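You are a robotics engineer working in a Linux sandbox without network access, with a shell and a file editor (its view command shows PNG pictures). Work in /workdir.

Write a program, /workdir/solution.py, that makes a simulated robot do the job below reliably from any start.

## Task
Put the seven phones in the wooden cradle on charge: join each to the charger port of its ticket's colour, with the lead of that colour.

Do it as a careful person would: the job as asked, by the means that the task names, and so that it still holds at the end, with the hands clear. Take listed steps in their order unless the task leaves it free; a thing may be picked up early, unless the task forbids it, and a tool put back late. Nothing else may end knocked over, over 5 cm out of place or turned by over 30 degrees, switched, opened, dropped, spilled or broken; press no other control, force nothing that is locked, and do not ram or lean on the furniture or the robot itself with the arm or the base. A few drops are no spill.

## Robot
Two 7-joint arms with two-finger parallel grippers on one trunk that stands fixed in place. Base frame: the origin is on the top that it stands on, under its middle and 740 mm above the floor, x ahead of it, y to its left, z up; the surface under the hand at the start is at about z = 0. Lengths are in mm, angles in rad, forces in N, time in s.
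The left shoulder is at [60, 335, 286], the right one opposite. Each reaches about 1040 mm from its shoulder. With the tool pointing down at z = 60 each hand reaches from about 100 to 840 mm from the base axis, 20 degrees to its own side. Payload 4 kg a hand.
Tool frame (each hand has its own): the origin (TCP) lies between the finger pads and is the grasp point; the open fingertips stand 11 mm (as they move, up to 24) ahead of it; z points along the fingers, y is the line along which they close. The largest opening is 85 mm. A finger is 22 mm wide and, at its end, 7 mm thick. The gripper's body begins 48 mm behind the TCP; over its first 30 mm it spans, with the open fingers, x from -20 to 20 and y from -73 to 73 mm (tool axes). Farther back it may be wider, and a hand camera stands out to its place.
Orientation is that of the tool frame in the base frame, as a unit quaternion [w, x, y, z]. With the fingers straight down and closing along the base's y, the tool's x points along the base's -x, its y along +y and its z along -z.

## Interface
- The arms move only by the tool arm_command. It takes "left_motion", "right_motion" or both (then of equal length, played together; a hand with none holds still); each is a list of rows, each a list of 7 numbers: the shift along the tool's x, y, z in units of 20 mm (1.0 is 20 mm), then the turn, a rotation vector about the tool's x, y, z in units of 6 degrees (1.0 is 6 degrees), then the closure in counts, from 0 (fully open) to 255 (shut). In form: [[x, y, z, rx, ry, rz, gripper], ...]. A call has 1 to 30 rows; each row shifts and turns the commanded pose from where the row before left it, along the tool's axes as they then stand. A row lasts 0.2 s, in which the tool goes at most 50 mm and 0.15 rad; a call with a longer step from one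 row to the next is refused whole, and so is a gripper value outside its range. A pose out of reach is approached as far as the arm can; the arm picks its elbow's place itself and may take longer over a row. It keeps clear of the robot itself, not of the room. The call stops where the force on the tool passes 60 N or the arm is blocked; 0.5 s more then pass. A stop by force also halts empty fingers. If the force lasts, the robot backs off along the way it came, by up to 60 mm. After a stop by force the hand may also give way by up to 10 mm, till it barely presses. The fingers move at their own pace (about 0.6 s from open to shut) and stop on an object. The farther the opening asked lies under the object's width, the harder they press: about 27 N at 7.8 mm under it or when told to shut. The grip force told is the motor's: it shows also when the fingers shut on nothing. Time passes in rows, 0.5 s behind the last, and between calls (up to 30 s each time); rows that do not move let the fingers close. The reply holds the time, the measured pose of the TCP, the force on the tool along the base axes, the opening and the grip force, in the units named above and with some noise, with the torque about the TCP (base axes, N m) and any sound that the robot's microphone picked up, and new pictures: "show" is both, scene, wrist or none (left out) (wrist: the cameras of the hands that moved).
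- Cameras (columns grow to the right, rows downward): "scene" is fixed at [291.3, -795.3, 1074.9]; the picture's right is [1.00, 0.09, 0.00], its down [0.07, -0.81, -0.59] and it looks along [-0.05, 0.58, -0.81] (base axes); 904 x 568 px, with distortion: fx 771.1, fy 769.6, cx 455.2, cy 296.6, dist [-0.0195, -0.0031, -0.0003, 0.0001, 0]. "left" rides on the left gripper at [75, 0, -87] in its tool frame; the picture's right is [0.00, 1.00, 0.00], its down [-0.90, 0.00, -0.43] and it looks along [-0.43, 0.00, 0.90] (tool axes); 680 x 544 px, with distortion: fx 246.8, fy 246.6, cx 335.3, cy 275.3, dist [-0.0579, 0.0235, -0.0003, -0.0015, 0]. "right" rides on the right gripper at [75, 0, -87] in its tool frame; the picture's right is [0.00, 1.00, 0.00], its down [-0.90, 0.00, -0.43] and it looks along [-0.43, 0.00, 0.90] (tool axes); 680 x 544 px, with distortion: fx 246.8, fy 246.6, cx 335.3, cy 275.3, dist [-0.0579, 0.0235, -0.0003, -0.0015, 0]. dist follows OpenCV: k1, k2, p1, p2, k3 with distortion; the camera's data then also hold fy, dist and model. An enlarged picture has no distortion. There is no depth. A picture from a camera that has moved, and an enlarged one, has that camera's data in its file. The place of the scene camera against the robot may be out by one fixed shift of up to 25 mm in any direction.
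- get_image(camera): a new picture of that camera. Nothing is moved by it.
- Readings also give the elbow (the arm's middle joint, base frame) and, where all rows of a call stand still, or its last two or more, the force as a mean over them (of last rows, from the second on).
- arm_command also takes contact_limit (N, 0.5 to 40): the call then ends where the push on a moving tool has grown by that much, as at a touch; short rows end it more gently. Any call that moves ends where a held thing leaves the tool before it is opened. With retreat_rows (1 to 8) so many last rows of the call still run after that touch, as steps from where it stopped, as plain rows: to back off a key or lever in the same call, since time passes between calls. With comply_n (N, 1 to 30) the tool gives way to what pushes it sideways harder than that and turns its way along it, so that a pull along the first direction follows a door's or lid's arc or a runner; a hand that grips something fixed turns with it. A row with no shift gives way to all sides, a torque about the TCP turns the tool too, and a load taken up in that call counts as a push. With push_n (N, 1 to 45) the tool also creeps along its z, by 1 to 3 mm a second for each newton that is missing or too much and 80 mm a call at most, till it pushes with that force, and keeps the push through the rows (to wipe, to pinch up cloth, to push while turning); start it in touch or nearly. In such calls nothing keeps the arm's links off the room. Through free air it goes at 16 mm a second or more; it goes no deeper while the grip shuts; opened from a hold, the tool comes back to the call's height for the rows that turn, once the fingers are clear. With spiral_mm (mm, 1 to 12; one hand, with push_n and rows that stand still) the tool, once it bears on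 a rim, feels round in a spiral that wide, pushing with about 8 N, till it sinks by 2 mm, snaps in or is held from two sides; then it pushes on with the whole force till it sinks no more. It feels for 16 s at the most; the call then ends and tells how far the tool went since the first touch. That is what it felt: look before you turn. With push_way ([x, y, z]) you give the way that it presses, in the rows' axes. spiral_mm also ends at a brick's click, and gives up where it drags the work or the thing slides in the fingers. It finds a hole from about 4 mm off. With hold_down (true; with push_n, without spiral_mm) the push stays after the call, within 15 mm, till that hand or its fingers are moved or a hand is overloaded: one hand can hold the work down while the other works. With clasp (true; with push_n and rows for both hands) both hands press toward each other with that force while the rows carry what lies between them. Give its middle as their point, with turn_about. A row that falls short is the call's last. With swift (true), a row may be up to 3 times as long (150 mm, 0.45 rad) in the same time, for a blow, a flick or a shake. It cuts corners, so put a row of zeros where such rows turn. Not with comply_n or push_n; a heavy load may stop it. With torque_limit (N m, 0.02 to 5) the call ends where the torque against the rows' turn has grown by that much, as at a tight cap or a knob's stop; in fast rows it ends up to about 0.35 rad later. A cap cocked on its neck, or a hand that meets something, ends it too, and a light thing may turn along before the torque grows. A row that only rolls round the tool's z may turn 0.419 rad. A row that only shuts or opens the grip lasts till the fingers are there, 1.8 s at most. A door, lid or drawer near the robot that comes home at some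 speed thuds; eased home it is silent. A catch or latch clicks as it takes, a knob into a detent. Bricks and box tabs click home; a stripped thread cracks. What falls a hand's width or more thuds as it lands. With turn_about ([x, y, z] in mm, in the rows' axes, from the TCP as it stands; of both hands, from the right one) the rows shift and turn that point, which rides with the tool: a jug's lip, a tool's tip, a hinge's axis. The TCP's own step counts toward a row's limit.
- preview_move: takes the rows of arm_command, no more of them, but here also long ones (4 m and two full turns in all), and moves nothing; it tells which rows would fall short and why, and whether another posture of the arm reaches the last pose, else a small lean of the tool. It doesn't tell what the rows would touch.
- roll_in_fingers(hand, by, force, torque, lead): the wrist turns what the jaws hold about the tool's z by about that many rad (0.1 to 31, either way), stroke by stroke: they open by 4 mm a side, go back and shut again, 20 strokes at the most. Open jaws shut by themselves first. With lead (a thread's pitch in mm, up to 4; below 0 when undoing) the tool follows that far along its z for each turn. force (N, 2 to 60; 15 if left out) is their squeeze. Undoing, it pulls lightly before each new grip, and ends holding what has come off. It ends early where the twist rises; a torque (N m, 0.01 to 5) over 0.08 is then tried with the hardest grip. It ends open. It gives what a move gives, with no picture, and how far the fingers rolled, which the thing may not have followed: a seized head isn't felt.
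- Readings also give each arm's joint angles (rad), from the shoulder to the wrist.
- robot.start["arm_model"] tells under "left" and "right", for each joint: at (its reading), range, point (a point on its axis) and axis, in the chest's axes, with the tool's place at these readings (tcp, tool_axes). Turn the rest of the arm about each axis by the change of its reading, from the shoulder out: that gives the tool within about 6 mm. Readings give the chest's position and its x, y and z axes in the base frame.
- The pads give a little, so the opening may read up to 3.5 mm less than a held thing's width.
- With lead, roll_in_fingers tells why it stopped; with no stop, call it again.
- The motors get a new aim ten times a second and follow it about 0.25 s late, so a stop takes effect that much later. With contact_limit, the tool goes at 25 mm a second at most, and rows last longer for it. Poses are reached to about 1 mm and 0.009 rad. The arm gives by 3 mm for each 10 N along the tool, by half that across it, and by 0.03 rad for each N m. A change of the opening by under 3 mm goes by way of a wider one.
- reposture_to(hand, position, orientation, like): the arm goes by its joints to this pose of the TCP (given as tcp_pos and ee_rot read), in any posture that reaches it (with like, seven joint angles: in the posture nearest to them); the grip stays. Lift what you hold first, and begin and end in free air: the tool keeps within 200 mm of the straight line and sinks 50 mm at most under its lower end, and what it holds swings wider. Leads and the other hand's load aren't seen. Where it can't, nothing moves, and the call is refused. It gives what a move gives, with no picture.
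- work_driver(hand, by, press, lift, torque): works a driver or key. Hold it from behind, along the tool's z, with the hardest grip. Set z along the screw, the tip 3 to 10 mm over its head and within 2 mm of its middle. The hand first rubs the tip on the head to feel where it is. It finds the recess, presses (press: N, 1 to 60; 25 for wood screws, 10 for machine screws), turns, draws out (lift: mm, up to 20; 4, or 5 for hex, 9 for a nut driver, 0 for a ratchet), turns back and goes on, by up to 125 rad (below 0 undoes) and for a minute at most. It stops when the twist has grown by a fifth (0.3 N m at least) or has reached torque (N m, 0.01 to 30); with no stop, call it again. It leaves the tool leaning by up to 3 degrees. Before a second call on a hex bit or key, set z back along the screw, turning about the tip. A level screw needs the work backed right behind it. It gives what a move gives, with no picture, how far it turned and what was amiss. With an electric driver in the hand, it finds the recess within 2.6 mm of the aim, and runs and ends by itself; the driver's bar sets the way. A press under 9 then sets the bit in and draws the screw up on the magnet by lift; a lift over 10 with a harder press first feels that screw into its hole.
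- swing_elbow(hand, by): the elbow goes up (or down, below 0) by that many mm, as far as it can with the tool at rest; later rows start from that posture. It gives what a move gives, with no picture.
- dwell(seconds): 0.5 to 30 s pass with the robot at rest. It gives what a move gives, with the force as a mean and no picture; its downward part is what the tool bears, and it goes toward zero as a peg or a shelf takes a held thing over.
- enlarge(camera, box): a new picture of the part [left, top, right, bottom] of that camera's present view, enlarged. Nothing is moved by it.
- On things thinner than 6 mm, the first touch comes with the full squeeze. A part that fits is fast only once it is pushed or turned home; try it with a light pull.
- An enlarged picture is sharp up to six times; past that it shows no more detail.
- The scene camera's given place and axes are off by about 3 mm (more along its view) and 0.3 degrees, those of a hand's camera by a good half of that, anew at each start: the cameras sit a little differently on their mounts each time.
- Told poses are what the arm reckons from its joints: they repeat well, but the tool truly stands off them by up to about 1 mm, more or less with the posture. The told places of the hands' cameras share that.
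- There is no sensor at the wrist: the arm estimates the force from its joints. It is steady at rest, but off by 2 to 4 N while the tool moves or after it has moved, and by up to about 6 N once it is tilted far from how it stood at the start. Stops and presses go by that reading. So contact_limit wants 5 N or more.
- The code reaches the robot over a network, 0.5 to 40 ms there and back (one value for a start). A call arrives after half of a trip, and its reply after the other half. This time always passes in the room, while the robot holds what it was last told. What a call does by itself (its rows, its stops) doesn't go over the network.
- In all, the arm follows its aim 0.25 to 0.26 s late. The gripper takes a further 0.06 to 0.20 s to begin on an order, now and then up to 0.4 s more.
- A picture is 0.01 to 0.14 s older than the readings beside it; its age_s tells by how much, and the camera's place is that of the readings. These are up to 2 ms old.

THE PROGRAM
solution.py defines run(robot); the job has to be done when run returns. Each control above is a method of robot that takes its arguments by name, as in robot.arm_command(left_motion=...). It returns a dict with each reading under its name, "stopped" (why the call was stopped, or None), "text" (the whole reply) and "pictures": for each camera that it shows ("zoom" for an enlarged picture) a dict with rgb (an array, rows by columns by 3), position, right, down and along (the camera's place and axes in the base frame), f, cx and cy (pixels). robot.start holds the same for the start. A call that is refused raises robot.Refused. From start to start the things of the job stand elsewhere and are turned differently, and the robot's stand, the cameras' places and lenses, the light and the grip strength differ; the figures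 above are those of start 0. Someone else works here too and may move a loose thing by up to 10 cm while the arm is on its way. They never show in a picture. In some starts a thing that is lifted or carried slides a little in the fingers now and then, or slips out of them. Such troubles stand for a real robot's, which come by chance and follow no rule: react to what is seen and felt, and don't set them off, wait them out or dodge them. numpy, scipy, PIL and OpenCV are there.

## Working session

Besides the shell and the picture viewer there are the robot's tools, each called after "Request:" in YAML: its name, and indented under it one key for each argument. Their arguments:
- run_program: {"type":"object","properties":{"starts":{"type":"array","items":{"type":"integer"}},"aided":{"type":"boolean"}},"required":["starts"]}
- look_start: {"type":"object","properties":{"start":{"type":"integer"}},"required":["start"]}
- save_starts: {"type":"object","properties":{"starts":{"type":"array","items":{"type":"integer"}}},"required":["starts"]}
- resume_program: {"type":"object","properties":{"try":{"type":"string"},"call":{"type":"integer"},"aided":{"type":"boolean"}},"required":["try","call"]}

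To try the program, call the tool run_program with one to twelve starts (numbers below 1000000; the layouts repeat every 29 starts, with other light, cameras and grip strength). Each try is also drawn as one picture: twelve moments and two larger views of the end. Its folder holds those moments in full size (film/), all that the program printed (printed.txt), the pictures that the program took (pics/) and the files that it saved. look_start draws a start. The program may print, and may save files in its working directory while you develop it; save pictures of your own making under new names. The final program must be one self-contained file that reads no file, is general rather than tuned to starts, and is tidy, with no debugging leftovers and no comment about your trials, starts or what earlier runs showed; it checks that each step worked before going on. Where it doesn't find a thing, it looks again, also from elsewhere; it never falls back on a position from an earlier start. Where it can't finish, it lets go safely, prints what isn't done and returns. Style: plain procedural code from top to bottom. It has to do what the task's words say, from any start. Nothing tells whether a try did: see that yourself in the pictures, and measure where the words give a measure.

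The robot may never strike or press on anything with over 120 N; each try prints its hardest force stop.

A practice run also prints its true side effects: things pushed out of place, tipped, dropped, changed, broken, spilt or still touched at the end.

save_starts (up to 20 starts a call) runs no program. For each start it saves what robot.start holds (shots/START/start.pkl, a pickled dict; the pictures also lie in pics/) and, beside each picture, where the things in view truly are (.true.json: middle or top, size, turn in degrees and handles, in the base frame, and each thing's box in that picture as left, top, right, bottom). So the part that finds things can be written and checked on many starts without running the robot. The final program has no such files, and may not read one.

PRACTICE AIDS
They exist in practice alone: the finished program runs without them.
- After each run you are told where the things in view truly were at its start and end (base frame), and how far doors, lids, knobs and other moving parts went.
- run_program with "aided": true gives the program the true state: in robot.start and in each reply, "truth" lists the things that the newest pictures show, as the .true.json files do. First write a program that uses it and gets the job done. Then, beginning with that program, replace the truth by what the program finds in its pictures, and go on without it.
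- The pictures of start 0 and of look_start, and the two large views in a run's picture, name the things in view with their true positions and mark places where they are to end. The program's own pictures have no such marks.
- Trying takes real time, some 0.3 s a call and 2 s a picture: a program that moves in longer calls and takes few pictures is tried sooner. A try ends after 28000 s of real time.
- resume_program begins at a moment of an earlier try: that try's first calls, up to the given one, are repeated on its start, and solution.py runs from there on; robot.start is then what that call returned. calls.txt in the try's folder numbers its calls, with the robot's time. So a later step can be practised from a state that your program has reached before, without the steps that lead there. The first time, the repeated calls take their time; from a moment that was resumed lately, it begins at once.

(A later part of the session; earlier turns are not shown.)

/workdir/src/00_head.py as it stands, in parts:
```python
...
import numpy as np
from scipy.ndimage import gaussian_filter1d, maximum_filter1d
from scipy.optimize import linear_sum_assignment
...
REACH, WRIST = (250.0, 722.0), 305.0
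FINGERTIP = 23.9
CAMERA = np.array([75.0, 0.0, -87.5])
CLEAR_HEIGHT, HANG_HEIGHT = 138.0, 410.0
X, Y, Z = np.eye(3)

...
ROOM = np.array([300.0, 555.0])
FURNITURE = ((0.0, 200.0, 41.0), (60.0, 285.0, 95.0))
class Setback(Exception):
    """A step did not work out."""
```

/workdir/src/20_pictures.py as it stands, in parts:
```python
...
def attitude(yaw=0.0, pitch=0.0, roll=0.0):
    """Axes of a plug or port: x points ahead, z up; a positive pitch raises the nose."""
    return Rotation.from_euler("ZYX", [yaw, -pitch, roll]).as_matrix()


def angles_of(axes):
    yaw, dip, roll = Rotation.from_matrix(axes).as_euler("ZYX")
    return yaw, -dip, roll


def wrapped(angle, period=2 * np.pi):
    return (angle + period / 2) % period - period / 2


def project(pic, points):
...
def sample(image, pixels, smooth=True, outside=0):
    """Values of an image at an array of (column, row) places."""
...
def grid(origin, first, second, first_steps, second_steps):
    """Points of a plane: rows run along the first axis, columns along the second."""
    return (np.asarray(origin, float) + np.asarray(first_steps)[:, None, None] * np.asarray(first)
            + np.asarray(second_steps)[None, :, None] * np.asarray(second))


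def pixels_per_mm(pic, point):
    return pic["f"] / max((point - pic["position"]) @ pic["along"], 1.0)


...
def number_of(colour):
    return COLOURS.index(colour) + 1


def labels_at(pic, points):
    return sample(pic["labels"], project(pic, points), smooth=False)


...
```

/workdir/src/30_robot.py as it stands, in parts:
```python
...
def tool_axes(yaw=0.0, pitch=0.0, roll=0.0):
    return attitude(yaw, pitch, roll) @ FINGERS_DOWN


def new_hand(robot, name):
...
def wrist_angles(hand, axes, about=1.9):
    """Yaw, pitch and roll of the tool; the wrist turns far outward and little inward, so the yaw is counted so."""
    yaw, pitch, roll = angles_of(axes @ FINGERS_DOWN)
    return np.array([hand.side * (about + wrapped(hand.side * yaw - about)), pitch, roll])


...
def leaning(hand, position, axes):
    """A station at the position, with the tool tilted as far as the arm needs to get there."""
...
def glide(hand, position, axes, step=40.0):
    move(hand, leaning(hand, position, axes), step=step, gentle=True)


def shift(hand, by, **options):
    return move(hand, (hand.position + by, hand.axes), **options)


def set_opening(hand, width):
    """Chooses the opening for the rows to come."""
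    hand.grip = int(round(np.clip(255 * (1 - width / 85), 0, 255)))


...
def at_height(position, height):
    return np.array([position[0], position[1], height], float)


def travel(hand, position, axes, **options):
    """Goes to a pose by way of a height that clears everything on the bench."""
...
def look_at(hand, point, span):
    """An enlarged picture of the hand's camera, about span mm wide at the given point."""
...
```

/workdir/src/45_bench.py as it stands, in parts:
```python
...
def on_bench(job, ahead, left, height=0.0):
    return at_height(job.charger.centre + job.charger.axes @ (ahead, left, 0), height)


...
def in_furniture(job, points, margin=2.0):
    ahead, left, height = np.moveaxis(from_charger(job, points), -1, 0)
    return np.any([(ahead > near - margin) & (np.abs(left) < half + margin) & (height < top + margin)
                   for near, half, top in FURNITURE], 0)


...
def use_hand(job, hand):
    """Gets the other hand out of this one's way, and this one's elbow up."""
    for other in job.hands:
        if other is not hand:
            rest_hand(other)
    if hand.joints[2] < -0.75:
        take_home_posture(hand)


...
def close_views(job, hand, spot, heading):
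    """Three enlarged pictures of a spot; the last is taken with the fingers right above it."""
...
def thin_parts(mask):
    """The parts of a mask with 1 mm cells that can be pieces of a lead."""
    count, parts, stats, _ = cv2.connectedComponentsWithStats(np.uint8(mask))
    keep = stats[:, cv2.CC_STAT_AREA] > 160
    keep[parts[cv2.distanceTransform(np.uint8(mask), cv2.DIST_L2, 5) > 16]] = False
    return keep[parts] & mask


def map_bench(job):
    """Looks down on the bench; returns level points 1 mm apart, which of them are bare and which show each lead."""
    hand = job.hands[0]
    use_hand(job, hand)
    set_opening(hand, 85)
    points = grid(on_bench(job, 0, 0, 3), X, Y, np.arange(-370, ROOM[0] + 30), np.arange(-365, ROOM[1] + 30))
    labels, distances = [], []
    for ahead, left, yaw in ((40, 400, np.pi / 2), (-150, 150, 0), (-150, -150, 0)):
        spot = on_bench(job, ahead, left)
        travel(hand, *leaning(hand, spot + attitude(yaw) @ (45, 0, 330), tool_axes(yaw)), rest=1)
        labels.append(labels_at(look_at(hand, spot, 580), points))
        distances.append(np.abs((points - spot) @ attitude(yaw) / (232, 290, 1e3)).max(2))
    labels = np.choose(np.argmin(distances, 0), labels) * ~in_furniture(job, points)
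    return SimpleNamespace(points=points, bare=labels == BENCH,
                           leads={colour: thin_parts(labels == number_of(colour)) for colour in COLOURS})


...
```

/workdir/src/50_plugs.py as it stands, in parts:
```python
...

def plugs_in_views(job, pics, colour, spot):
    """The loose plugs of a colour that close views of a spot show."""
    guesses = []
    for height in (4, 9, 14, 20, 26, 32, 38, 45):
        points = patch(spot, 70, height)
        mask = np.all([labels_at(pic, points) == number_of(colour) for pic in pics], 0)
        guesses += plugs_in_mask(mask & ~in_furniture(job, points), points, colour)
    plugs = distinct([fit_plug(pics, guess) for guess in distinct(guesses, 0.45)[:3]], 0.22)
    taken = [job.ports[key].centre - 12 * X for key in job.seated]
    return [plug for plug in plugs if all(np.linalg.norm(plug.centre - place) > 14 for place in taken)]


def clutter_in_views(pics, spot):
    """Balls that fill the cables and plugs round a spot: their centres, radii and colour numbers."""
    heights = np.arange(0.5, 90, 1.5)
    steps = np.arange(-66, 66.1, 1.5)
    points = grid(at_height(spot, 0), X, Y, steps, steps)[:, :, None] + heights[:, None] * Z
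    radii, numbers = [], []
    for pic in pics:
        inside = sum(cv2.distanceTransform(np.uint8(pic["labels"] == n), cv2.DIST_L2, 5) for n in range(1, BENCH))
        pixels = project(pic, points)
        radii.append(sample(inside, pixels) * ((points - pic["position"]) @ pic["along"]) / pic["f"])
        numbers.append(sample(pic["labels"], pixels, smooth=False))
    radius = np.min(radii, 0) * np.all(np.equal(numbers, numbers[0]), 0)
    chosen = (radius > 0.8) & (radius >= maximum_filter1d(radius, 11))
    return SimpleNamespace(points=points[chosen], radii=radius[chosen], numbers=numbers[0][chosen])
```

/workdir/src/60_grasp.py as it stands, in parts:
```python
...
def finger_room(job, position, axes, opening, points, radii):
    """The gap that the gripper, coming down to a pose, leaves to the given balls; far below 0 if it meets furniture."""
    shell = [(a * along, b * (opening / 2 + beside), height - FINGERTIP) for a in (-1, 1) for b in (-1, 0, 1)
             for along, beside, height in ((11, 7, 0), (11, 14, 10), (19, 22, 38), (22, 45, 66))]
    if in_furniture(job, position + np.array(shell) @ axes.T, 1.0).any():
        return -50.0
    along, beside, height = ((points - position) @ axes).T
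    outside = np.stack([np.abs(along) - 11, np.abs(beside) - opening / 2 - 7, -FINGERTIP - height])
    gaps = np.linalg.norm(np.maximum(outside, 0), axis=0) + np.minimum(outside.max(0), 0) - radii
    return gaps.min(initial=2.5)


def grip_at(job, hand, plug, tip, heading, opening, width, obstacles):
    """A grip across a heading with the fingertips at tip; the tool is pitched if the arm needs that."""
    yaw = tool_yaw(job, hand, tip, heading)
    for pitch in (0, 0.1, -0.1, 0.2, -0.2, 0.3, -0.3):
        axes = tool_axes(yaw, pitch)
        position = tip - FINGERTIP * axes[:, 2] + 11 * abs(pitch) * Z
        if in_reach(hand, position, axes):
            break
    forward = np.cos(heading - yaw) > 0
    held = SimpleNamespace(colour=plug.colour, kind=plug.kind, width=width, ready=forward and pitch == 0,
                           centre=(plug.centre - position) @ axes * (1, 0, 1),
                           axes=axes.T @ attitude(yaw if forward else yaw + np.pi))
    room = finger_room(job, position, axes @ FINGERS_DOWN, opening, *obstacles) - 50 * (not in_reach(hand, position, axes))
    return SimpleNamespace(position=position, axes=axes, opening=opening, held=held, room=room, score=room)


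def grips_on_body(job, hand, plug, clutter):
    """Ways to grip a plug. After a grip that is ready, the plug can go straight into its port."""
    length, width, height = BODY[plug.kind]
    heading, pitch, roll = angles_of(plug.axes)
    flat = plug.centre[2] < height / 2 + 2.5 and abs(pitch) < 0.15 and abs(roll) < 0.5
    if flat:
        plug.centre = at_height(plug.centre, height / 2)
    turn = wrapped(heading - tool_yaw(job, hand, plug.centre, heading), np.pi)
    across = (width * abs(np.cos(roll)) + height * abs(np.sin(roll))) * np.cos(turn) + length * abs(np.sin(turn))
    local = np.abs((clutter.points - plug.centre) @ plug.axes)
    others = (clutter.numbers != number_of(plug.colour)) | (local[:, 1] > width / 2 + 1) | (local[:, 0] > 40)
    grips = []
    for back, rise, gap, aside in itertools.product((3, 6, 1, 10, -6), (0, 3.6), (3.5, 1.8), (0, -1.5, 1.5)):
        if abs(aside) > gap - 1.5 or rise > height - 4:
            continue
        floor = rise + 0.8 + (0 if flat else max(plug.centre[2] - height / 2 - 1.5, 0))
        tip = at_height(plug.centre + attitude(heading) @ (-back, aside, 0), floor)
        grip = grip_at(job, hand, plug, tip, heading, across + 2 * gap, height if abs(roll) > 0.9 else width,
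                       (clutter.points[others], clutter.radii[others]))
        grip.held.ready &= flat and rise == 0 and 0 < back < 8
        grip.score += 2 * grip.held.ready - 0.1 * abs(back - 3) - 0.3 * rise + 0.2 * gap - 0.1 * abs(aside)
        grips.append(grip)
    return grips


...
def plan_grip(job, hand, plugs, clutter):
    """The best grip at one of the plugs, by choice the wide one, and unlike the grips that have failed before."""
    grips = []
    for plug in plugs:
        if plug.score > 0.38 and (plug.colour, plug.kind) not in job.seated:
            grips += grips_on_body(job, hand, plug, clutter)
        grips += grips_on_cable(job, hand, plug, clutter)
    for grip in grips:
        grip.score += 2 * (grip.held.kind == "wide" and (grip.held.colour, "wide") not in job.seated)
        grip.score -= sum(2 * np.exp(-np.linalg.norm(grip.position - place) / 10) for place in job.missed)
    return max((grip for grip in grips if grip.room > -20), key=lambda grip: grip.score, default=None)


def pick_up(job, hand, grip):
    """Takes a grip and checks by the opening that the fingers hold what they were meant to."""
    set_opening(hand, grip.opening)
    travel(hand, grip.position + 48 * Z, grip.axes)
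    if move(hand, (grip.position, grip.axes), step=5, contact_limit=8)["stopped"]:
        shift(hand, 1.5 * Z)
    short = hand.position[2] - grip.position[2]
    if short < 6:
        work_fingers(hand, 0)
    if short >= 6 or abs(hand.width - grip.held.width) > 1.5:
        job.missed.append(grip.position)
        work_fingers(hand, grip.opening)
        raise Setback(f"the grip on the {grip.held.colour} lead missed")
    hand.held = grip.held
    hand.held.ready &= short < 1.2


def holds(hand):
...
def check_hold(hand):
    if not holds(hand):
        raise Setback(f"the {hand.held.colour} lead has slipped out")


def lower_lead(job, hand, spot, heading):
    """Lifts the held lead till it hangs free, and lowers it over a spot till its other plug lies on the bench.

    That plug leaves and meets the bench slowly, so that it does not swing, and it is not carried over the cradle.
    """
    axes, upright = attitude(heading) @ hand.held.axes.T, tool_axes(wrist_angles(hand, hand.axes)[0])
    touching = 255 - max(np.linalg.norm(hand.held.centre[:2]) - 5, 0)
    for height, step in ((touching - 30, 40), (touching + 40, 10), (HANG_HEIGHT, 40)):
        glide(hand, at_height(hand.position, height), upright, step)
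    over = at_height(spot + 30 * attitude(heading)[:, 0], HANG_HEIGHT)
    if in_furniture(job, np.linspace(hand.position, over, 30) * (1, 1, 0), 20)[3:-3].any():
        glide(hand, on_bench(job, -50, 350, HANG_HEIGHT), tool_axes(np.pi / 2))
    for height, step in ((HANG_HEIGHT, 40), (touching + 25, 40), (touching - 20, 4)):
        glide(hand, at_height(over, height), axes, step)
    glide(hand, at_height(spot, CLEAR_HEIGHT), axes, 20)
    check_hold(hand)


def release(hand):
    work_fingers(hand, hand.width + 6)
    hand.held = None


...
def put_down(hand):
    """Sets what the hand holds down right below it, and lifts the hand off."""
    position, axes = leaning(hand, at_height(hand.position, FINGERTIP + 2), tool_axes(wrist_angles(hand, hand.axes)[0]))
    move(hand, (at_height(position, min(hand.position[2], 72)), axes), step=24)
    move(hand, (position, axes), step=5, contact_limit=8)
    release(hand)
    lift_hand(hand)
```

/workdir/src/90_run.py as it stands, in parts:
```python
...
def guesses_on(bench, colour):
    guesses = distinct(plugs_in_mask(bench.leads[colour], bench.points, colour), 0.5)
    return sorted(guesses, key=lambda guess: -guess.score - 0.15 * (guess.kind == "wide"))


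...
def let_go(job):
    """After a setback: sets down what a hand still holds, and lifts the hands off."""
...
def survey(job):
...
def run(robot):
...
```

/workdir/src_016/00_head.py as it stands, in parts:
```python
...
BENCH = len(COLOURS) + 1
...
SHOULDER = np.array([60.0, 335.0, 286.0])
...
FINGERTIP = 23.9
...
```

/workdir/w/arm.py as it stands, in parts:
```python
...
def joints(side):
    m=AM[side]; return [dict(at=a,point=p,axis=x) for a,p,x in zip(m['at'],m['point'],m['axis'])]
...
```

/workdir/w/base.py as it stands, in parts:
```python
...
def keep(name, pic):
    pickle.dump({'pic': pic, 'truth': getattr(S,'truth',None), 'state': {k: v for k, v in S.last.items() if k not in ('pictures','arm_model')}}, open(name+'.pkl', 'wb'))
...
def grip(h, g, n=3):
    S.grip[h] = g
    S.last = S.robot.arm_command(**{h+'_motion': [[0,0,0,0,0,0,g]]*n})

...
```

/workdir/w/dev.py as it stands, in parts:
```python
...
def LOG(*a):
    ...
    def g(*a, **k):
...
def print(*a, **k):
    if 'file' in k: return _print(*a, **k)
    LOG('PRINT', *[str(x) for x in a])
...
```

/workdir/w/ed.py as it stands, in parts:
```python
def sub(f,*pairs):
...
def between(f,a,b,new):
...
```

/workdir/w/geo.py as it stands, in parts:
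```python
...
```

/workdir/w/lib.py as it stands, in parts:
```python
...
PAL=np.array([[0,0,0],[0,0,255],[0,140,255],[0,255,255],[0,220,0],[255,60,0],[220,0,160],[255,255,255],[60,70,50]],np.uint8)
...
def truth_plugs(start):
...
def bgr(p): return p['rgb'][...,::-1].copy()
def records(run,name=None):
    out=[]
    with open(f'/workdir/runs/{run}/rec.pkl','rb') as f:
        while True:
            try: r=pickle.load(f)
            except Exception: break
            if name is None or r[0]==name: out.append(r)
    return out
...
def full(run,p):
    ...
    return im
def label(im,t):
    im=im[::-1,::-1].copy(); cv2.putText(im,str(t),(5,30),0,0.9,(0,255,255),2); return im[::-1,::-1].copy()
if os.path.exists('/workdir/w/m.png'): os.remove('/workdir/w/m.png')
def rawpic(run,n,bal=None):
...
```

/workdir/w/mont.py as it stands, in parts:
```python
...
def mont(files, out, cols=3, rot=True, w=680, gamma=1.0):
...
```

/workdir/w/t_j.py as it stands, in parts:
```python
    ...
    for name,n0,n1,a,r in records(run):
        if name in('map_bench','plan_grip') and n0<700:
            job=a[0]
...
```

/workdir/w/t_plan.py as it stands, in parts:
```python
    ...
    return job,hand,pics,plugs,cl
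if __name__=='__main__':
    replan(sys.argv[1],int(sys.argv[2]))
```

```bash
cd /workdir/w; cat ed.py; ls ../runs | awk -F_ '{print $1}' | sort | uniq -c | tr '\n' ' '; python - <<'E'
from ed import *
sub('50_plugs.py','''    radii, numbers = [], []
    for pic in pics:
        inside = sum(cv2.distanceTransform(np.uint8(pic["labels"] == n), cv2.DIST_L2, 5) for n in range(1, BENCH))
        pixels = project(pic, points)
''','''    radii, numbers, crests = [], [], []
    for pic in pics:
        inside = sum(cv2.distanceTransform(np.uint8(pic["labels"] == n), cv2.DIST_L2, 5) for n in range(1, BENCH))
        pixels, scale = project(pic, points), pixels_per_mm(pic, spot)
        slope = cv2.dilate(inside, cv2.getStructuringElement(cv2.MORPH_ELLIPSE, (2 * int(1.8 * scale) + 1,) * 2)) - inside
        crests.append(sample(slope, pixels) < scale)
''','''    chosen = (radius > 0.8) & (radius >= maximum_filter1d(radius, 11))
''','''    chosen = (radius > 0.8) & (radius >= maximum_filter1d(radius, 11)) & ((np.sum(crests, 0) > 1) | (heights < 6))
''')
E
cat > t_all.py <<'E'
from lib import *
import multiprocessing as mp
def one(run):
    R=records(run); out=[]
    for r in R:
        if r[0]!='plugs_in_views': continue
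        n=r[2]; job,_,colour,spot=r[3]
        if n>int(sys.argv[2]): break
        old=[q for q in R if q[0]=='plan_grip' and q[2]==n]
        if not old: continue
        old=old[0][4]
        if len(sys.argv)>3 and old is not None and old.held.ready and old.room>2.4: continue
        pics=[full(run,q[4]) for q in R if q[0]=='pic' and q[1]<=n][-3:]
        hand=[h for h in job.hands if h.name==pics[0]['hand']][0]
        if not hasattr(job,'missed'): job.missed=[]
        plugs=plugs_in_views(job,pics,colour,spot); g=plan_grip(job,hand,plugs,clutter_in_views(pics,spot))
        f=lambda g:'None' if g is None else '%s w%.0f r%d room%.1f z%.1f'%(g.held.kind[0],g.held.width,g.held.ready,g.room,g.position[2])
        out.append('%s:%d %s old %s new %s  | %s'%(run.replace('_start','s'),n,colour,f(old),f(g),' '.join('%s%.2f z%.0f'%(p.kind[0],p.score,p.centre[2]) for p in plugs)))
    return out
if __name__=='__main__':
    runs=[os.path.basename(d) for d in sorted(glob.glob('/workdir/runs/'+sys.argv[1]+'*'))]
    with mp.Pool(2) as p:
        for o in p.imap(one,runs): print('\n'.join(o),flush=True)
E
time python t_all.py 019 480 hard
```

```text
def sub(f,*pairs):
    f='/workdir/'+f; s=open(f).read()
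    for a,b in zip(pairs[::2],pairs[1::2]):
        assert a in s,(f,a)
        s=s.replace(a,b)
    open(f,'w').write(s)
def between(f,a,b,new):
    f='/workdir/'+f; s=open(f).read(); i=s.index(a); j=s.index(b,i+1) if b else len(s)
    open(f,'w').write(s[:i]+new+s[j:])
      1 003       1 004       1 005       1 006       1 007       6 008       6 010       2 011       1 012       4 013       1 014       1 015       6 016       1 017       4 018       8 019 019s58:59 blue old n w4 r0 room2.5 z25.1 new n w4 r0 room2.5 z25.1  | n0.58 z3 w0.54 z4
019s58:146 yellow old None new None  | 
019s58:158 yellow old None new None  | w0.32 z42
019s58:164 yellow old None new None  | 
019s58:170 yellow old None new None  | 
019s58:182 yellow old None new None  | n0.38 z46
019s58:188 yellow old None new None  | 
019s58:200 yellow old None new None  | n0.30 z45
019s58:206 yellow old None new None  | 
019s58:239 yellow old w w16 r1 room1.5 z24.7 new w w16 r1 room1.5 z24.7  | n0.72 z3 w0.57 z4
019s58:321 blue old n w12 r0 room2.5 z25.8 new n w12 r0 room2.5 z25.8  | n0.47 z6
019s58:342 blue old n w12 r0 room2.5 z28.4 new n w12 r0 room2.5 z28.4  | n0.64 z8 w0.45 z46
019s58:363 blue old n w12 r0 room2.5 z27.4 new n w12 r0 room2.5 z27.4  | n0.81 z7
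019s58:386 blue old n w12 r0 room2.5 z27.8 new n w12 r0 room2.5 z27.8  | n0.64 z8
019s58:457 blue old n w12 r0 room2.5 z26.3 new n w12 r0 room2.5 z26.3  | n0.67 z6
019s58:479 blue old None new None  | w0.41 z43

019s62:167 blue old n w4 r0 room2.5 z24.2 new n w4 r0 room2.5 z24.2  | n0.70 z3 w0.65 z4
019s62:181 blue old w w16 r1 room2.0 z24.7 new w w16 r1 room2.0 z24.7  | w0.45 z4 w0.42 z6
019s62:320 white old n w12 r0 room2.5 z24.7 new n w12 r0 room2.5 z24.7  | n0.59 z3
019s63:86 yellow old w w16 r0 room2.5 z25.7 new w w16 r0 room2.5 z25.7  | w0.77 z4 n0.73 z3
019s63:113 yellow old w w16 r1 room1.4 z24.7 new w w16 r1 room1.4 z24.7  | w0.71 z4 n0.69 z3
019s63:167 purple old w w16 r1 room2.4 z24.7 new w w16 r1 room2.4 z24.7  | w0.62 z4 n0.53 z3
019s63:305 green old w w16 r1 room2.3 z24.7 new w w16 r1 room2.3 z24.7  | w0.67 z4 n0.61 z3
019s63:391 purple old w w16 r1 room1.3 z24.7 new w w16 r1 room1.3 z24.7  | n0.66 z3 w0.54 z4
019s63:476 orange old n w12 r0 room2.5 z25.7 new n w12 r0 room2.5 z25.7  | n0.74 z3


019s78:430 orange old n w4 r0 room2.5 z25.2 new n w4 r0 room2.5 z25.2  | n0.35 z7
019s78:462 orange old w w16 r0 room2.5 z26.4 new w w16 r0 room2.5 z26.4  | w0.59 z4 n0.55 z3
019s96:87 yellow old w w16 r0 room2.5 z26.4 new w w16 r0 room2.5 z26.4  | w0.64 z4 n0.60 z3
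019s96:114 yellow old w w16 r1 room1.8 z24.7 new w w16 r1 room1.8 z24.7  | n0.59 z3 w0.57 z4
019s96:168 purple old w w4 r0 room2.5 z24.2 new w w4 r0 room2.5 z24.2  | n0.65 z3 w0.61 z4 n0.40 z47
019s96:213 blue old w w16 r1 room1.9 z24.7 new w w16 r1 room1.9 z24.7  | w0.74 z4 n0.71 z3
019s96:410 purple old n w4 r0 room2.5 z28.7 new n w4 r0 room2.5 z28.7  | n0.35 z9
019s96:437 purple old n w4 r0 room-3.6 z53.6 new n w4 r0 room-3.6 z53.6  | n0.37 z26
019s96:451 purple old w w4 r0 room-3.1 z26.2 new w w4 r0 room-3.1 z26.2  | w0.28 z6
019s96:478 purple old n w4 r0 room2.5 z29.8 new n w4 r0 room2.5 z29.8  | n0.30 z9Traceback (most recent call last):
  File "<stdin>", line 2, in <module>
  File "/workdir/w/ed.py", line 2, in sub
    f='/workdir/'+f; s=open(f).read()
                       ~~~~^^^
FileNotFoundError: [Errno 2] No such file or directory: '/workdir/50_plugs.py'

real	4m56.387s
user	9m1.502s
sys	0m2.752s
```

```bash
cd /workdir/w; python - <<'E'
from ed import *
sub('src/50_plugs.py','''    radii, numbers = [], []
    for pic in pics:
        inside = sum(cv2.distanceTransform(np.uint8(pic["labels"] == n), cv2.DIST_L2, 5) for n in range(1, BENCH))
        pixels = project(pic, points)
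''','''    radii, numbers, crests = [], [], []
    for pic in pics:
        inside = sum(cv2.distanceTransform(np.uint8(pic["labels"] == n), cv2.DIST_L2, 5) for n in range(1, BENCH))
        pixels, scale = project(pic, points), pixels_per_mm(pic, spot)
        slope = cv2.dilate(inside, cv2.getStructuringElement(cv2.MORPH_ELLIPSE, (2 * int(1.8 * scale) + 1,) * 2)) - inside
        crests.append(sample(slope, pixels) < scale)
''','''    chosen = (radius > 0.8) & (radius >= maximum_filter1d(radius, 11))
''','''    chosen = (radius > 0.8) & (radius >= maximum_filter1d(radius, 11)) & ((np.sum(crests, 0) > 1) | (heights < 6))
''')
E
cat > t_plan.py <<'E'
from lib import *
def case(run,n):
    f=f'/tmp/case_{run}_{n}.pkl'
    R=records(run)
    pics=[full(run,r[4]) for r in R if r[0]=='pic' and r[1]<=n][-3:]
    r=[r for r in R if r[0]=='plugs_in_views' and r[2]==n][0]
    job,_,colour,spot=r[3]
    hand=[h for h in job.hands if h.name==pics[0]['hand']][0]
    return job,hand,pics,r[4],spot,colour
def top(job,plugs,cl,spot,g,S=5):
    im=np.full((136*S,136*S,3),60,np.uint8)
    P=lambda p:(int((68-(p[1]-spot[1]))*S),int((68-(p[0]-spot[0]))*S))
    for i in np.argsort(cl.points[:,2]):
        z=cl.points[i,2]; c=PAL[cl.numbers[i]].astype(int)
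        cv2.circle(im,P(cl.points[i]),int(cl.radii[i]*S),tuple(int(v) for v in (c*(0.5 if z<6 else 1))),-1 if z<12 else 1)
    if g is not None:
        for s in (-1,1):
            c=[g.position+g.axes@(u,s*(g.opening/2+v),FINGERTIP) for u,v in ((-11,0),(11,0),(11,7),(-11,7))]
            cv2.polylines(im,[np.array([P(p) for p in c])],True,(255,255,255),2)
    return im[::-1,::-1].copy()
if __name__=='__main__':
    L=[]
    for a in sys.argv[1:]:
        run,ns=a.split(':'); run=run.replace('s','_start')
        for n in map(int,ns.split(',')):
            job,hand,pics,plugs,spot,colour=case(run,n); cl=clutter_in_views(pics,spot)
            g=plan_grip(job,hand,plugs,cl)
            print(a[:6],n,'None' if g is None else '%s w%.0f r%d room%.1f z%.1f'%(g.held.kind[0],g.held.width,g.held.ready,g.room,g.position[2]),[ (p.kind[0],max([round(x.room,1) for x in grips_on_body(job,hand,p,cl)])) for p in plugs])
            L+=[label(bgr(pics[2]),f'{a[:6]} {n}'),top(job,plugs,cl,spot,g)[68:68+545]]
    mont(L,'/workdir/w/m.png',4,w=450)
E
time python t_plan.py 019s58:59,239 019s62:167,181 019s96:168,114 019s78:430 019s63:391
```

```text
019s58 59 n w4 r0 room2.5 z25.1 [('n', np.float64(-3.9)), ('w', np.float64(-0.9))]
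019s58 239 w w16 r1 room2.5 z24.7 [('n', np.float64(2.5)), ('w', np.float64(2.5))]
019s62 167 w w16 r1 room2.5 z24.7 [('n', np.float64(2.5)), ('w', np.float64(2.5))]
019s62 181 w w16 r1 room2.5 z24.7 [('w', np.float64(2.5)), ('w', np.float64(1.9))]
019s96 168 w w4 r0 room2.5 z24.2 [('n', np.float64(2.5)), ('w', np.float64(-5.8)), ('n', np.float64(2.5))]
019s96 114 w w16 r1 room2.5 z24.7 [('n', np.float64(2.5)), ('w', np.float64(2.5))]
019s78 430 n w4 r0 room2.5 z25.2 [('n', np.float64(2.5))]
019s63 391 w w16 r1 room1.9 z24.7 [('n', np.float64(2.5)), ('w', np.float64(2.5))]
real	1m36.483s
user	1m35.585s
sys	0m0.755s
```

View /workdir/w/m.png

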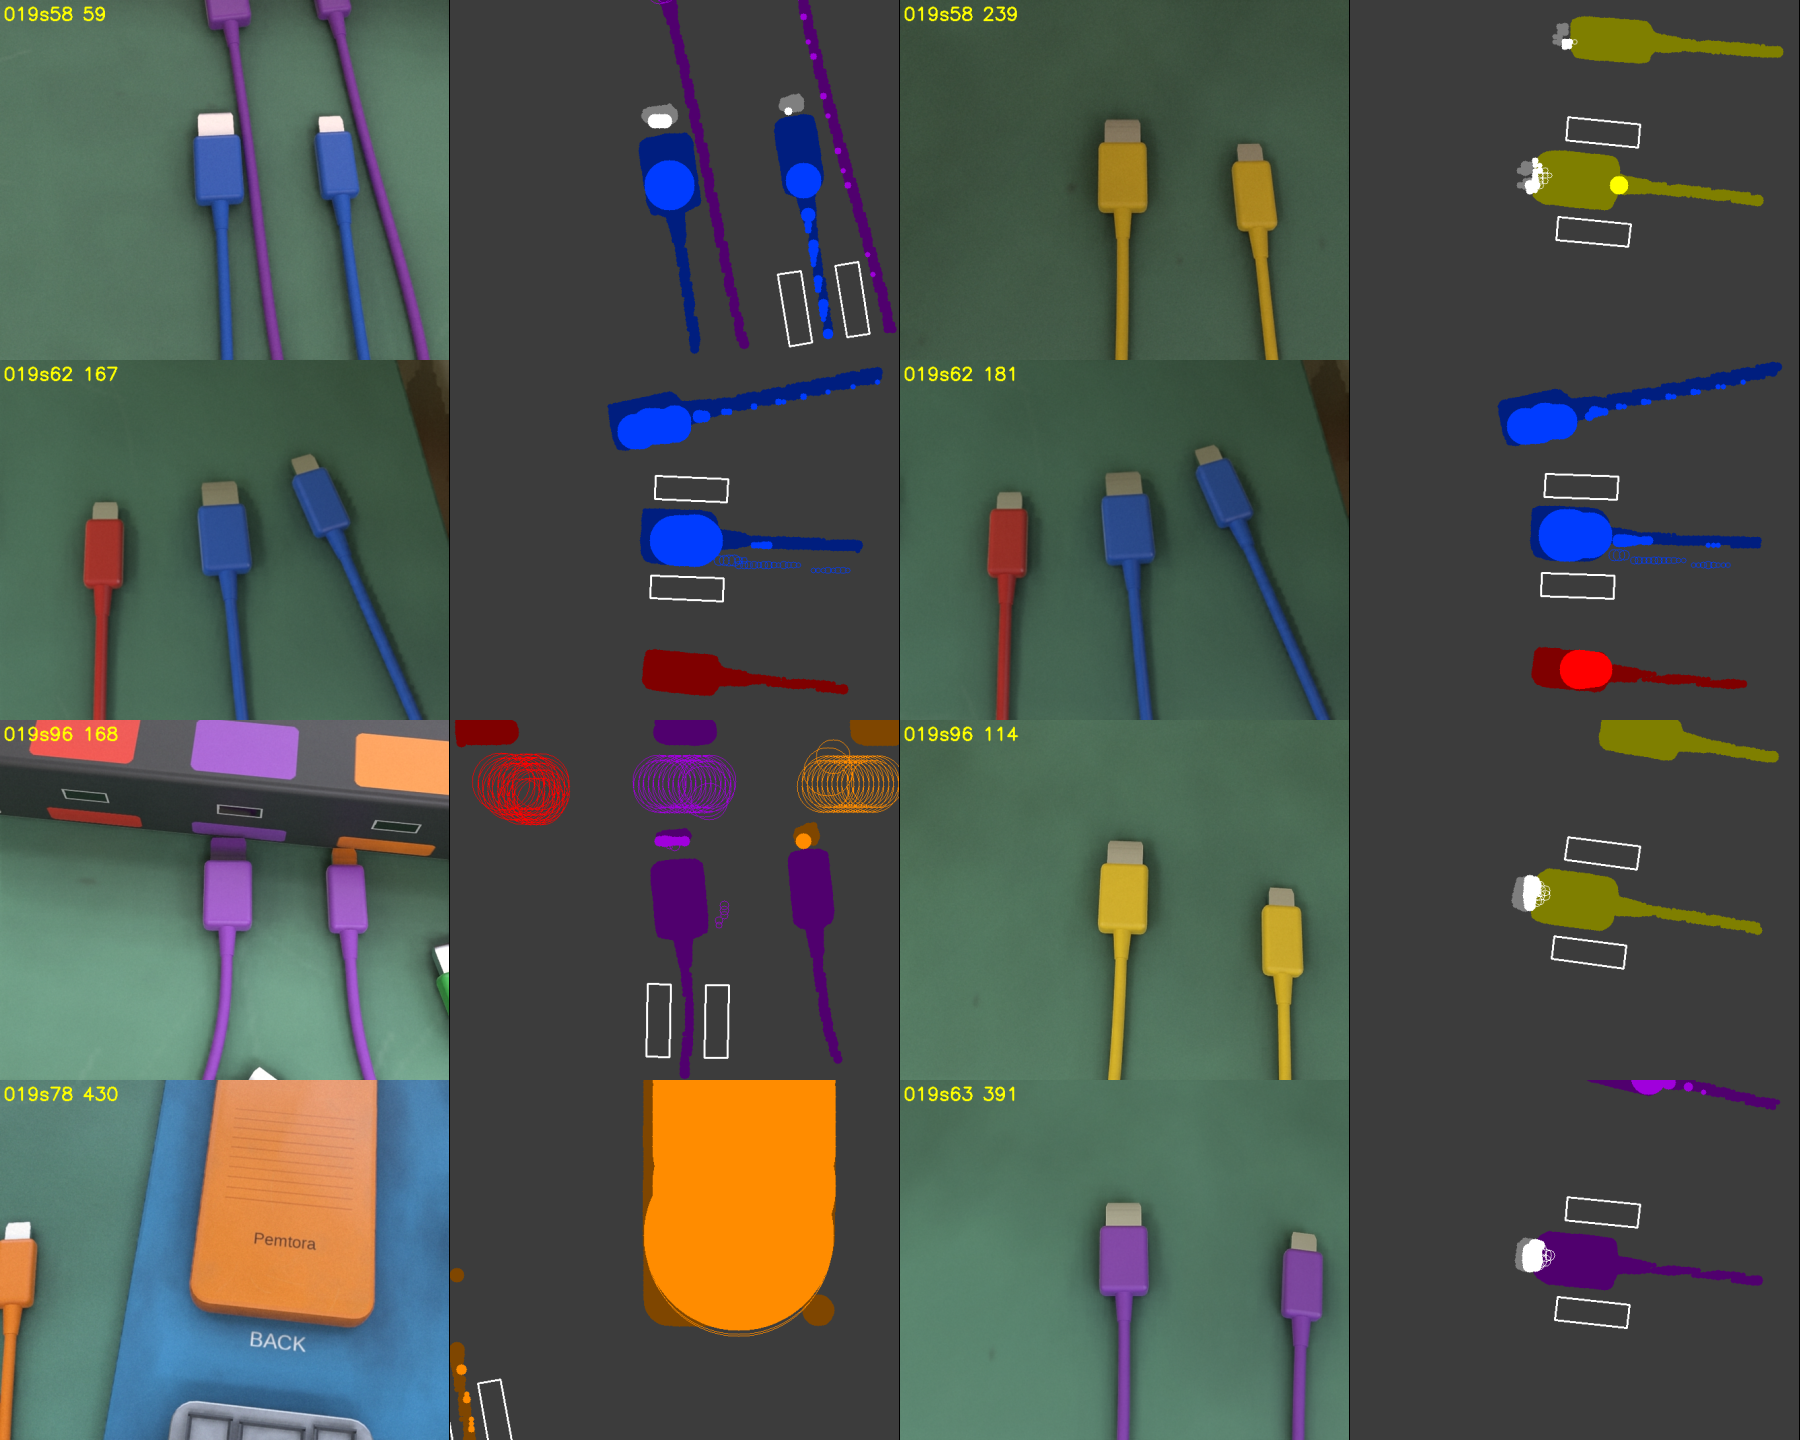

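```bash
cd /workdir/w; python lg.py 019_start78 415 436 | cut -c1-260; python - <<'E'
from lib import *
for s in range(29):
    t=truth_plugs(s); o=[]
    for (c,k),v in t.items():
        if k=='wide' and c in('yellow','orange'):
            p=np.array(v.get('centre',v.get('middle'))); sh=SHOULDER*(1,np.sign(p[1]),1)
            o.append('%s %s yaw %.0f d %.0f far %.0f'%(c[:2],p[:2].round(0),wrapped(v.get('yaw',v.get('turn',0))+90,360),np.linalg.norm((p-sh)[:2]),np.linalg.norm((p-sh*(1,-1,1))[:2])))
    print(s,*o,sep=' | ')
E
```

```text
#415 >start_lead orange
#415 guesses_on = (<orange wide [304.3 -328.6 3.] ypr[12. -0. 0.] s1.00>, <orange narrow [311.3 -367.6 3.] ypr[6. -0. 0.] s0.99>, <orange narrow [327.3 -433.6 3.] ypr[-174. -0. 0.] s0.71>, <orange narrow [418.3 -433.6 3.] ypr[-6. 
#422 seen = (<orange narrow [313.1 -364.8 2.5] ypr[9.3 0.3 -0.2] s0.65>, <orange wide [306.6 -325.4 3.1] ypr[9.2 -0.6 -0.7] s0.61>)
#422 plan_grip = <[310.1 -365.3 24.7] ypr[-9.3 -0. 0.] o19.5 held=<orange narrow w12.5 rTrue [-3. 0. 21.7] ypr[0. -0. 0.]> room=2.5 s5.20>
#430 seen = (<orange narrow [311.9 -366.8 7.4] ypr[8.2 4.1 23.9] s0.35>)
#430 plan_grip = <[280.5 -370.3 25.1] ypr[-10.5 -5.7 0.] o10.6 held=<orange narrow w3.6 rFalse [-33.1 -0. 14.4] ypr[0. 5.7 -0.]> room=2.5 s1.86>
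#434 move right [311.3 -366.3 24.5] F [-1. 1.9 -0.1] w 19.60
#435 picked w 12.40
#436 free_strip = 239.68
#436 >lay_out right 239.68
0 | ye [315. 231.] yaw -32 d 275 far 621
1 | ye [328. 339.] yaw 16 d 268 far 725
2 | ye [397. 332.] yaw -25 d 337 far 747
3 | ye [348. 281.] yaw 6 d 293 far 680
4 | ye [342. 273.] yaw 10 d 289 far 670
5 | ye [241. 175.] yaw 32 d 242 far 541
6 | ye [292. 288.] yaw 24 d 237 far 665
7 | ye [331. 187.] yaw 36 d 309 far 588
8 | ye [368. 279.] yaw 13 d 313 far 687
9 | ye [239. 226.] yaw 20 d 210 far 589
10 | ye [303. 296.] yaw 1 d 246 far 676
11 | ye [358. 303.] yaw 4 d 300 far 704
12 | ye [371. 325.] yaw 2 d 311 far 730
13 | ye [330. 359.] yaw -37 d 271 far 745
14 | ye [362. 409.] yaw 31 d 311 far 803
15 | ye [280. 225.] yaw -7 d 246 far 602
16 | ye [320. 381.] yaw 15 d 264 far 762
17 | ye [361. 195.] yaw 26 d 332 far 610
18 | ye [333. 319.] yaw 9 d 273 far 709
19 | ye [264. 265.] yaw 2 d 216 far 634
20 | ye [312. 183.] yaw -15 d 294 far 576
21 | ye [298. 336.] yaw -26 d 238 far 712
22 | ye [230. 172.] yaw 13 d 236 far 535
23 | ye [329. 289.] yaw 2 d 273 far 680
24 | ye [415. 314.] yaw -22 d 356 far 740
25 | ye [279. 308.] yaw 32 d 221 far 679
26 | ye [463. 317.] yaw -33 d 403 far 766
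27 | ye [295. 296.] yaw -25 d 238 far 673
28 | ye [419. 291.] yaw 8 d 362 far 722
```

```bash
cd /workdir/w; cp -r ../src ../src_019b; python - <<'E'
from ed import *
sub('src/00_head.py','from scipy.ndimage import gaussian_filter1d, maximum_filter1d','from scipy.ndimage import gaussian_filter1d, label, maximum_filter, maximum_filter1d')
sub('src/45_bench.py','''    return np.any([(ahead > near - margin) & (np.abs(left) < half + margin) & (height < top + margin)
                   for near, half, top in FURNITURE], 0)
''','''    boxes = [(ahead > near - margin) & (np.abs(left) < half + margin) & (height < top + margin)
             for near, half, top in FURNITURE]
    return np.any([*boxes, ahead > ROOM[0], left > ROOM[1]], 0)
''','''    if hand.joints[2] < -0.75:
''','''    if abs(hand.joints[2]) > 0.75:
''','''    keep[parts[cv2.distanceTransform(np.uint8(mask), cv2.DIST_L2, 5) > 16]] = False
''','''    keep[parts[cv2.distanceTransform(np.uint8(mask), cv2.DIST_L2, 5) > 16]] = False
    keep[parts[:, 0]] = False
''','np.arange(-370, ROOM[0] + 30), np.arange(-365, ROOM[1] + 30))','np.arange(-370, ROOM[0] + 10), np.arange(-390, ROOM[1]))')
sub('src/50_plugs.py','''    taken = [job.ports[key].centre - 12 * X for key in job.seated]
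''','''    taken = [job.ports[key].centre - 12 * X for key in job.seated] + [job.ports[colour, "wide"].centre + (12, 0, 17)]
''','''    return SimpleNamespace(points=points[chosen], radii=radius[chosen], numbers=numbers[0][chosen])
''','''    # Small clusters in the air come of chance overlaps; a cable just above the bench gives way down to it.
    clusters, _ = label(maximum_filter(chosen, 3))
    chosen &= (np.bincount(clusters[chosen], minlength=clusters.max() + 1)[clusters] > 14) | (heights < 10)
    points[..., 2] = np.where(heights < 6, np.minimum(heights, radius), heights)
    return SimpleNamespace(points=points[chosen], radii=radius[chosen], numbers=numbers[0][chosen])
''')
sub('src/60_grasp.py','''    shell = [(a * along, b * (opening / 2 + beside), height - FINGERTIP) for a in (-1, 1) for b in (-1, 0, 1)
             for along, beside, height in ((11, 7, 0), (11, 14, 10), (19, 22, 38), (22, 45, 66))]
''','''    shell = [(along, side * (opening / 2 + beside), height - FINGERTIP) for front, back, beside, height in GRIPPER
             for along in (front, -back) for side in (-1, 0, 1)]
''','''    forward = np.cos(heading - yaw) > 0
    held = SimpleNamespace(colour=plug.colour, kind=plug.kind, width=width, ready=forward and pitch == 0,
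                           centre=(plug.centre - position) @ axes * (1, 0, 1),
                           axes=axes.T @ attitude(yaw if forward else yaw + np.pi))
''','''    forward, slope = np.cos(heading - yaw) > 0, angles_of(plug.axes)[1]
    held = SimpleNamespace(colour=plug.colour, kind=plug.kind, width=width, ready=forward and abs(pitch - slope) < 0.25,
                           centre=(plug.centre - position) @ axes * (1, 0, 1),
                           axes=axes.T @ attitude(yaw if forward else yaw + np.pi, slope))
''','''abs(pitch) < 0.15 and abs(roll) < 0.5
    if flat:
        plug.centre = at_height(plug.centre, height / 2)
''','''abs(pitch) < 0.15 and abs(roll) < 0.8
    if flat:
        plug.centre, plug.axes, roll = at_height(plug.centre, height / 2), attitude(heading), 0
''','''height if abs(roll) > 0.9 else width''','''height if abs(roll) > 0.8 else width''',
'''grip.held.ready &= flat and rise == 0 and 0 < back < 8''','''grip.held.ready &= back > 0 and abs(roll) <= 0.8''',
'plug.score > 0.38 and','plug.score > 0.3 and',
'''    hand.held = grip.held
    hand.held.ready &= short < 1.2
''','''    hand.held = grip.held
    hand.held.centre += (grip.position - hand.position) @ grip.axes * (1, 0, 1)
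    hand.held.ready &= short < 2.5
''')
sub('src/00_head.py','''FINGERTIP = 23.9
''','''FINGERTIP = 23.9
# The hand's bulk at some heights over the fingertips: ahead, behind, beside the opening, height.
GRIPPER = ((11, 11, 7, 0), (11, 11, 14, 10), (19, 19, 22, 38), (22, 22, 45, 66), (45, 100, 45, 110), (55, 55, 45, 300))
''')
between('src/60_grasp.py','def lower_lead','def release','''def lower_lead(job, hand, spot, heading, aside=0):
    """Lifts the held lead till it hangs free, and lowers it over a spot till its other plug lies on the bench.

    That plug leaves and meets the bench slowly, so that it does not swing, and it is not carried over the cradle.
    """
    yaw = hand.side * max(hand.side * wrist_angles(hand, hand.axes)[0], 0)
    touching = 255 - max(np.linalg.norm(hand.held.centre[:2]) - 5, 0)
    for height, step in ((touching - 30, 40), (touching + 40, 10), (HANG_HEIGHT, 40)):
        glide(hand, at_height(hand.position, height), tool_axes(yaw), step)
    axes = tool_axes(heading + np.pi * (hand.held.axes[0, 0] > 0))
    over = at_height(spot + attitude(heading) @ (30, -aside, 0), HANG_HEIGHT)
    if in_furniture(job, np.linspace(hand.position, over, 30) * (1, 1, 0), 20)[3:-3].any():
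        glide(hand, on_bench(job, -50, 350, HANG_HEIGHT), tool_axes(np.pi / 2))
    for height, step in ((HANG_HEIGHT, 40), (touching + 25, 40), (touching - 20, 4)):
        glide(hand, at_height(over, height), axes, step)
    glide(hand, at_height(spot, CLEAR_HEIGHT), axes, 20)
    check_hold(hand)


''')
E
sed -i 's/^def label(im,t)/def tag(im,t)/' lib.py; sed -i 's/label(/tag(/g' v.py t_plan.py
time python t_plan.py 019s58:59,342 019s96:168,87
cat > e20.py <<'E'
def view_lead(job, hand, colour, spot, heading):
    set_opening(hand, 85)
    mid = spot - 60 * attitude(heading)[:, 0]
    travel(hand, *leaning(hand, at_height(mid + attitude(heading) @ (20, 0, 0), 280), tool_axes(heading)), rest=1)
    pic = look_at(hand, at_height(mid, 0), 400)
    points = grid(at_height(spot, 3), X, Y, np.arange(-250, 251.), np.arange(-300, 301.))
    b = SimpleNamespace(points=points, leads={colour: thin_parts((labels_at(pic, points) == number_of(colour)) & ~in_furniture(job, points))})
    gs = guesses_on(b, colour)
    LOG('LANDED', colour, *['%s %s yaw %.0f s%.2f' % (g.kind, ((g.centre - spot) @ attitude(heading))[:2].round(0), np.degrees(wrapped(angles_of(g.axes)[0] - heading)), g.score) for g in gs[:2]])
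    return b

def _run(robot):
    job = SimpleNamespace(hands=[new_hand(robot, name) for name in ("left", "right")], seated=set(), missed=[], setbacks=(Setback, robot.Refused))
    survey(job)
    L = job.hands[0]
    b = map_bench(job); colour = 'yellow'
    spots = [(on_bench(job, 130, 450), np.pi / 2), (on_bench(job, 60, 450), np.pi / 2)]
    rng = np.random.default_rng(int(abs(robot.start['left_tcp_pos'][0]) * 10))
    amount = float(rng.choice([60, 90]))
    plan = [('body', 'wide', 0), ('pinch', 'wide', amount), ('pinch', 'wide', -amount), ('body', 'wide', 0), ('pinch', 'wide', amount), ('pinch', 'narrow', -amount), ('pinch', 'narrow', amount), ('pinch', 'narrow', -amount)]
    for k, (mode, kind, aside) in enumerate(plan):
        spot, heading = spots[k % 2]
        LOG('MODE', mode, kind, aside)
        try:
            gs = sorted(guesses_on(b, colour)[:2], key=lambda g: g.kind != kind)
            pics = close_views(job, L, gs[0].centre, angles_of(gs[0].axes)[0])
            plugs = sorted(plugs_in_views(job, pics, colour, gs[0].centre), key=lambda p: (p.kind != kind) - p.score)
            cl = clutter_in_views(pics, gs[0].centre)
            grips = (grips_on_body if mode == 'body' else grips_on_cable)(job, L, plugs[0], cl) if plugs else []
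            g = max(grips, key=lambda g: g.score, default=None)
            if g is None or g.room < -20: g = plan_grip(job, L, plugs, cl)
            if g is None: raise Setback('no grip')
            LOG('grip', g)
            pick_up(job, L, g); shift(L, 12 * Z, step=6)
            lower_lead(job, L, spot, heading if L.held.axes[0, 0] < 0 else -heading, aside)
            put_down(L)
        except Setback as s:
            print('Setback', s); let_go(job)
        b = view_lead(job, L, colour, spot, heading)
E
./build.sh w/e20.py; cat build.sh
```

```text
019s58 59 w w16 r1 room0.8 z28.3 [('n', np.float64(-3.6)), ('w', np.float64(0.8))]
019s58 342 n w12 r1 room2.5 z28.4 [('n', np.float64(2.5)), ('w', np.float64(-1.5))]
019s96 168 w w16 r1 room2.5 z24.7 [('n', np.float64(2.5)), ('w', np.float64(2.5)), ('n', np.float64(2.5))]
019s96 87 w w16 r1 room2.5 z26.4 [('w', np.float64(2.5)), ('n', np.float64(2.5))]
1352 solution.py
#!/bin/sh
# usage: build.sh [final | extra.py ...]
cd /workdir
if [ "$1" = final ]; then cat src/*.py > solution.py; else cat src/*.py w/dev.py "$@" > solution.py; fi
python3 -m py_compile solution.py && rm -rf __pycache__ && wc -l solution.py
real	0m37.019s
user	0m36.688s
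sys	0m0.539s
```

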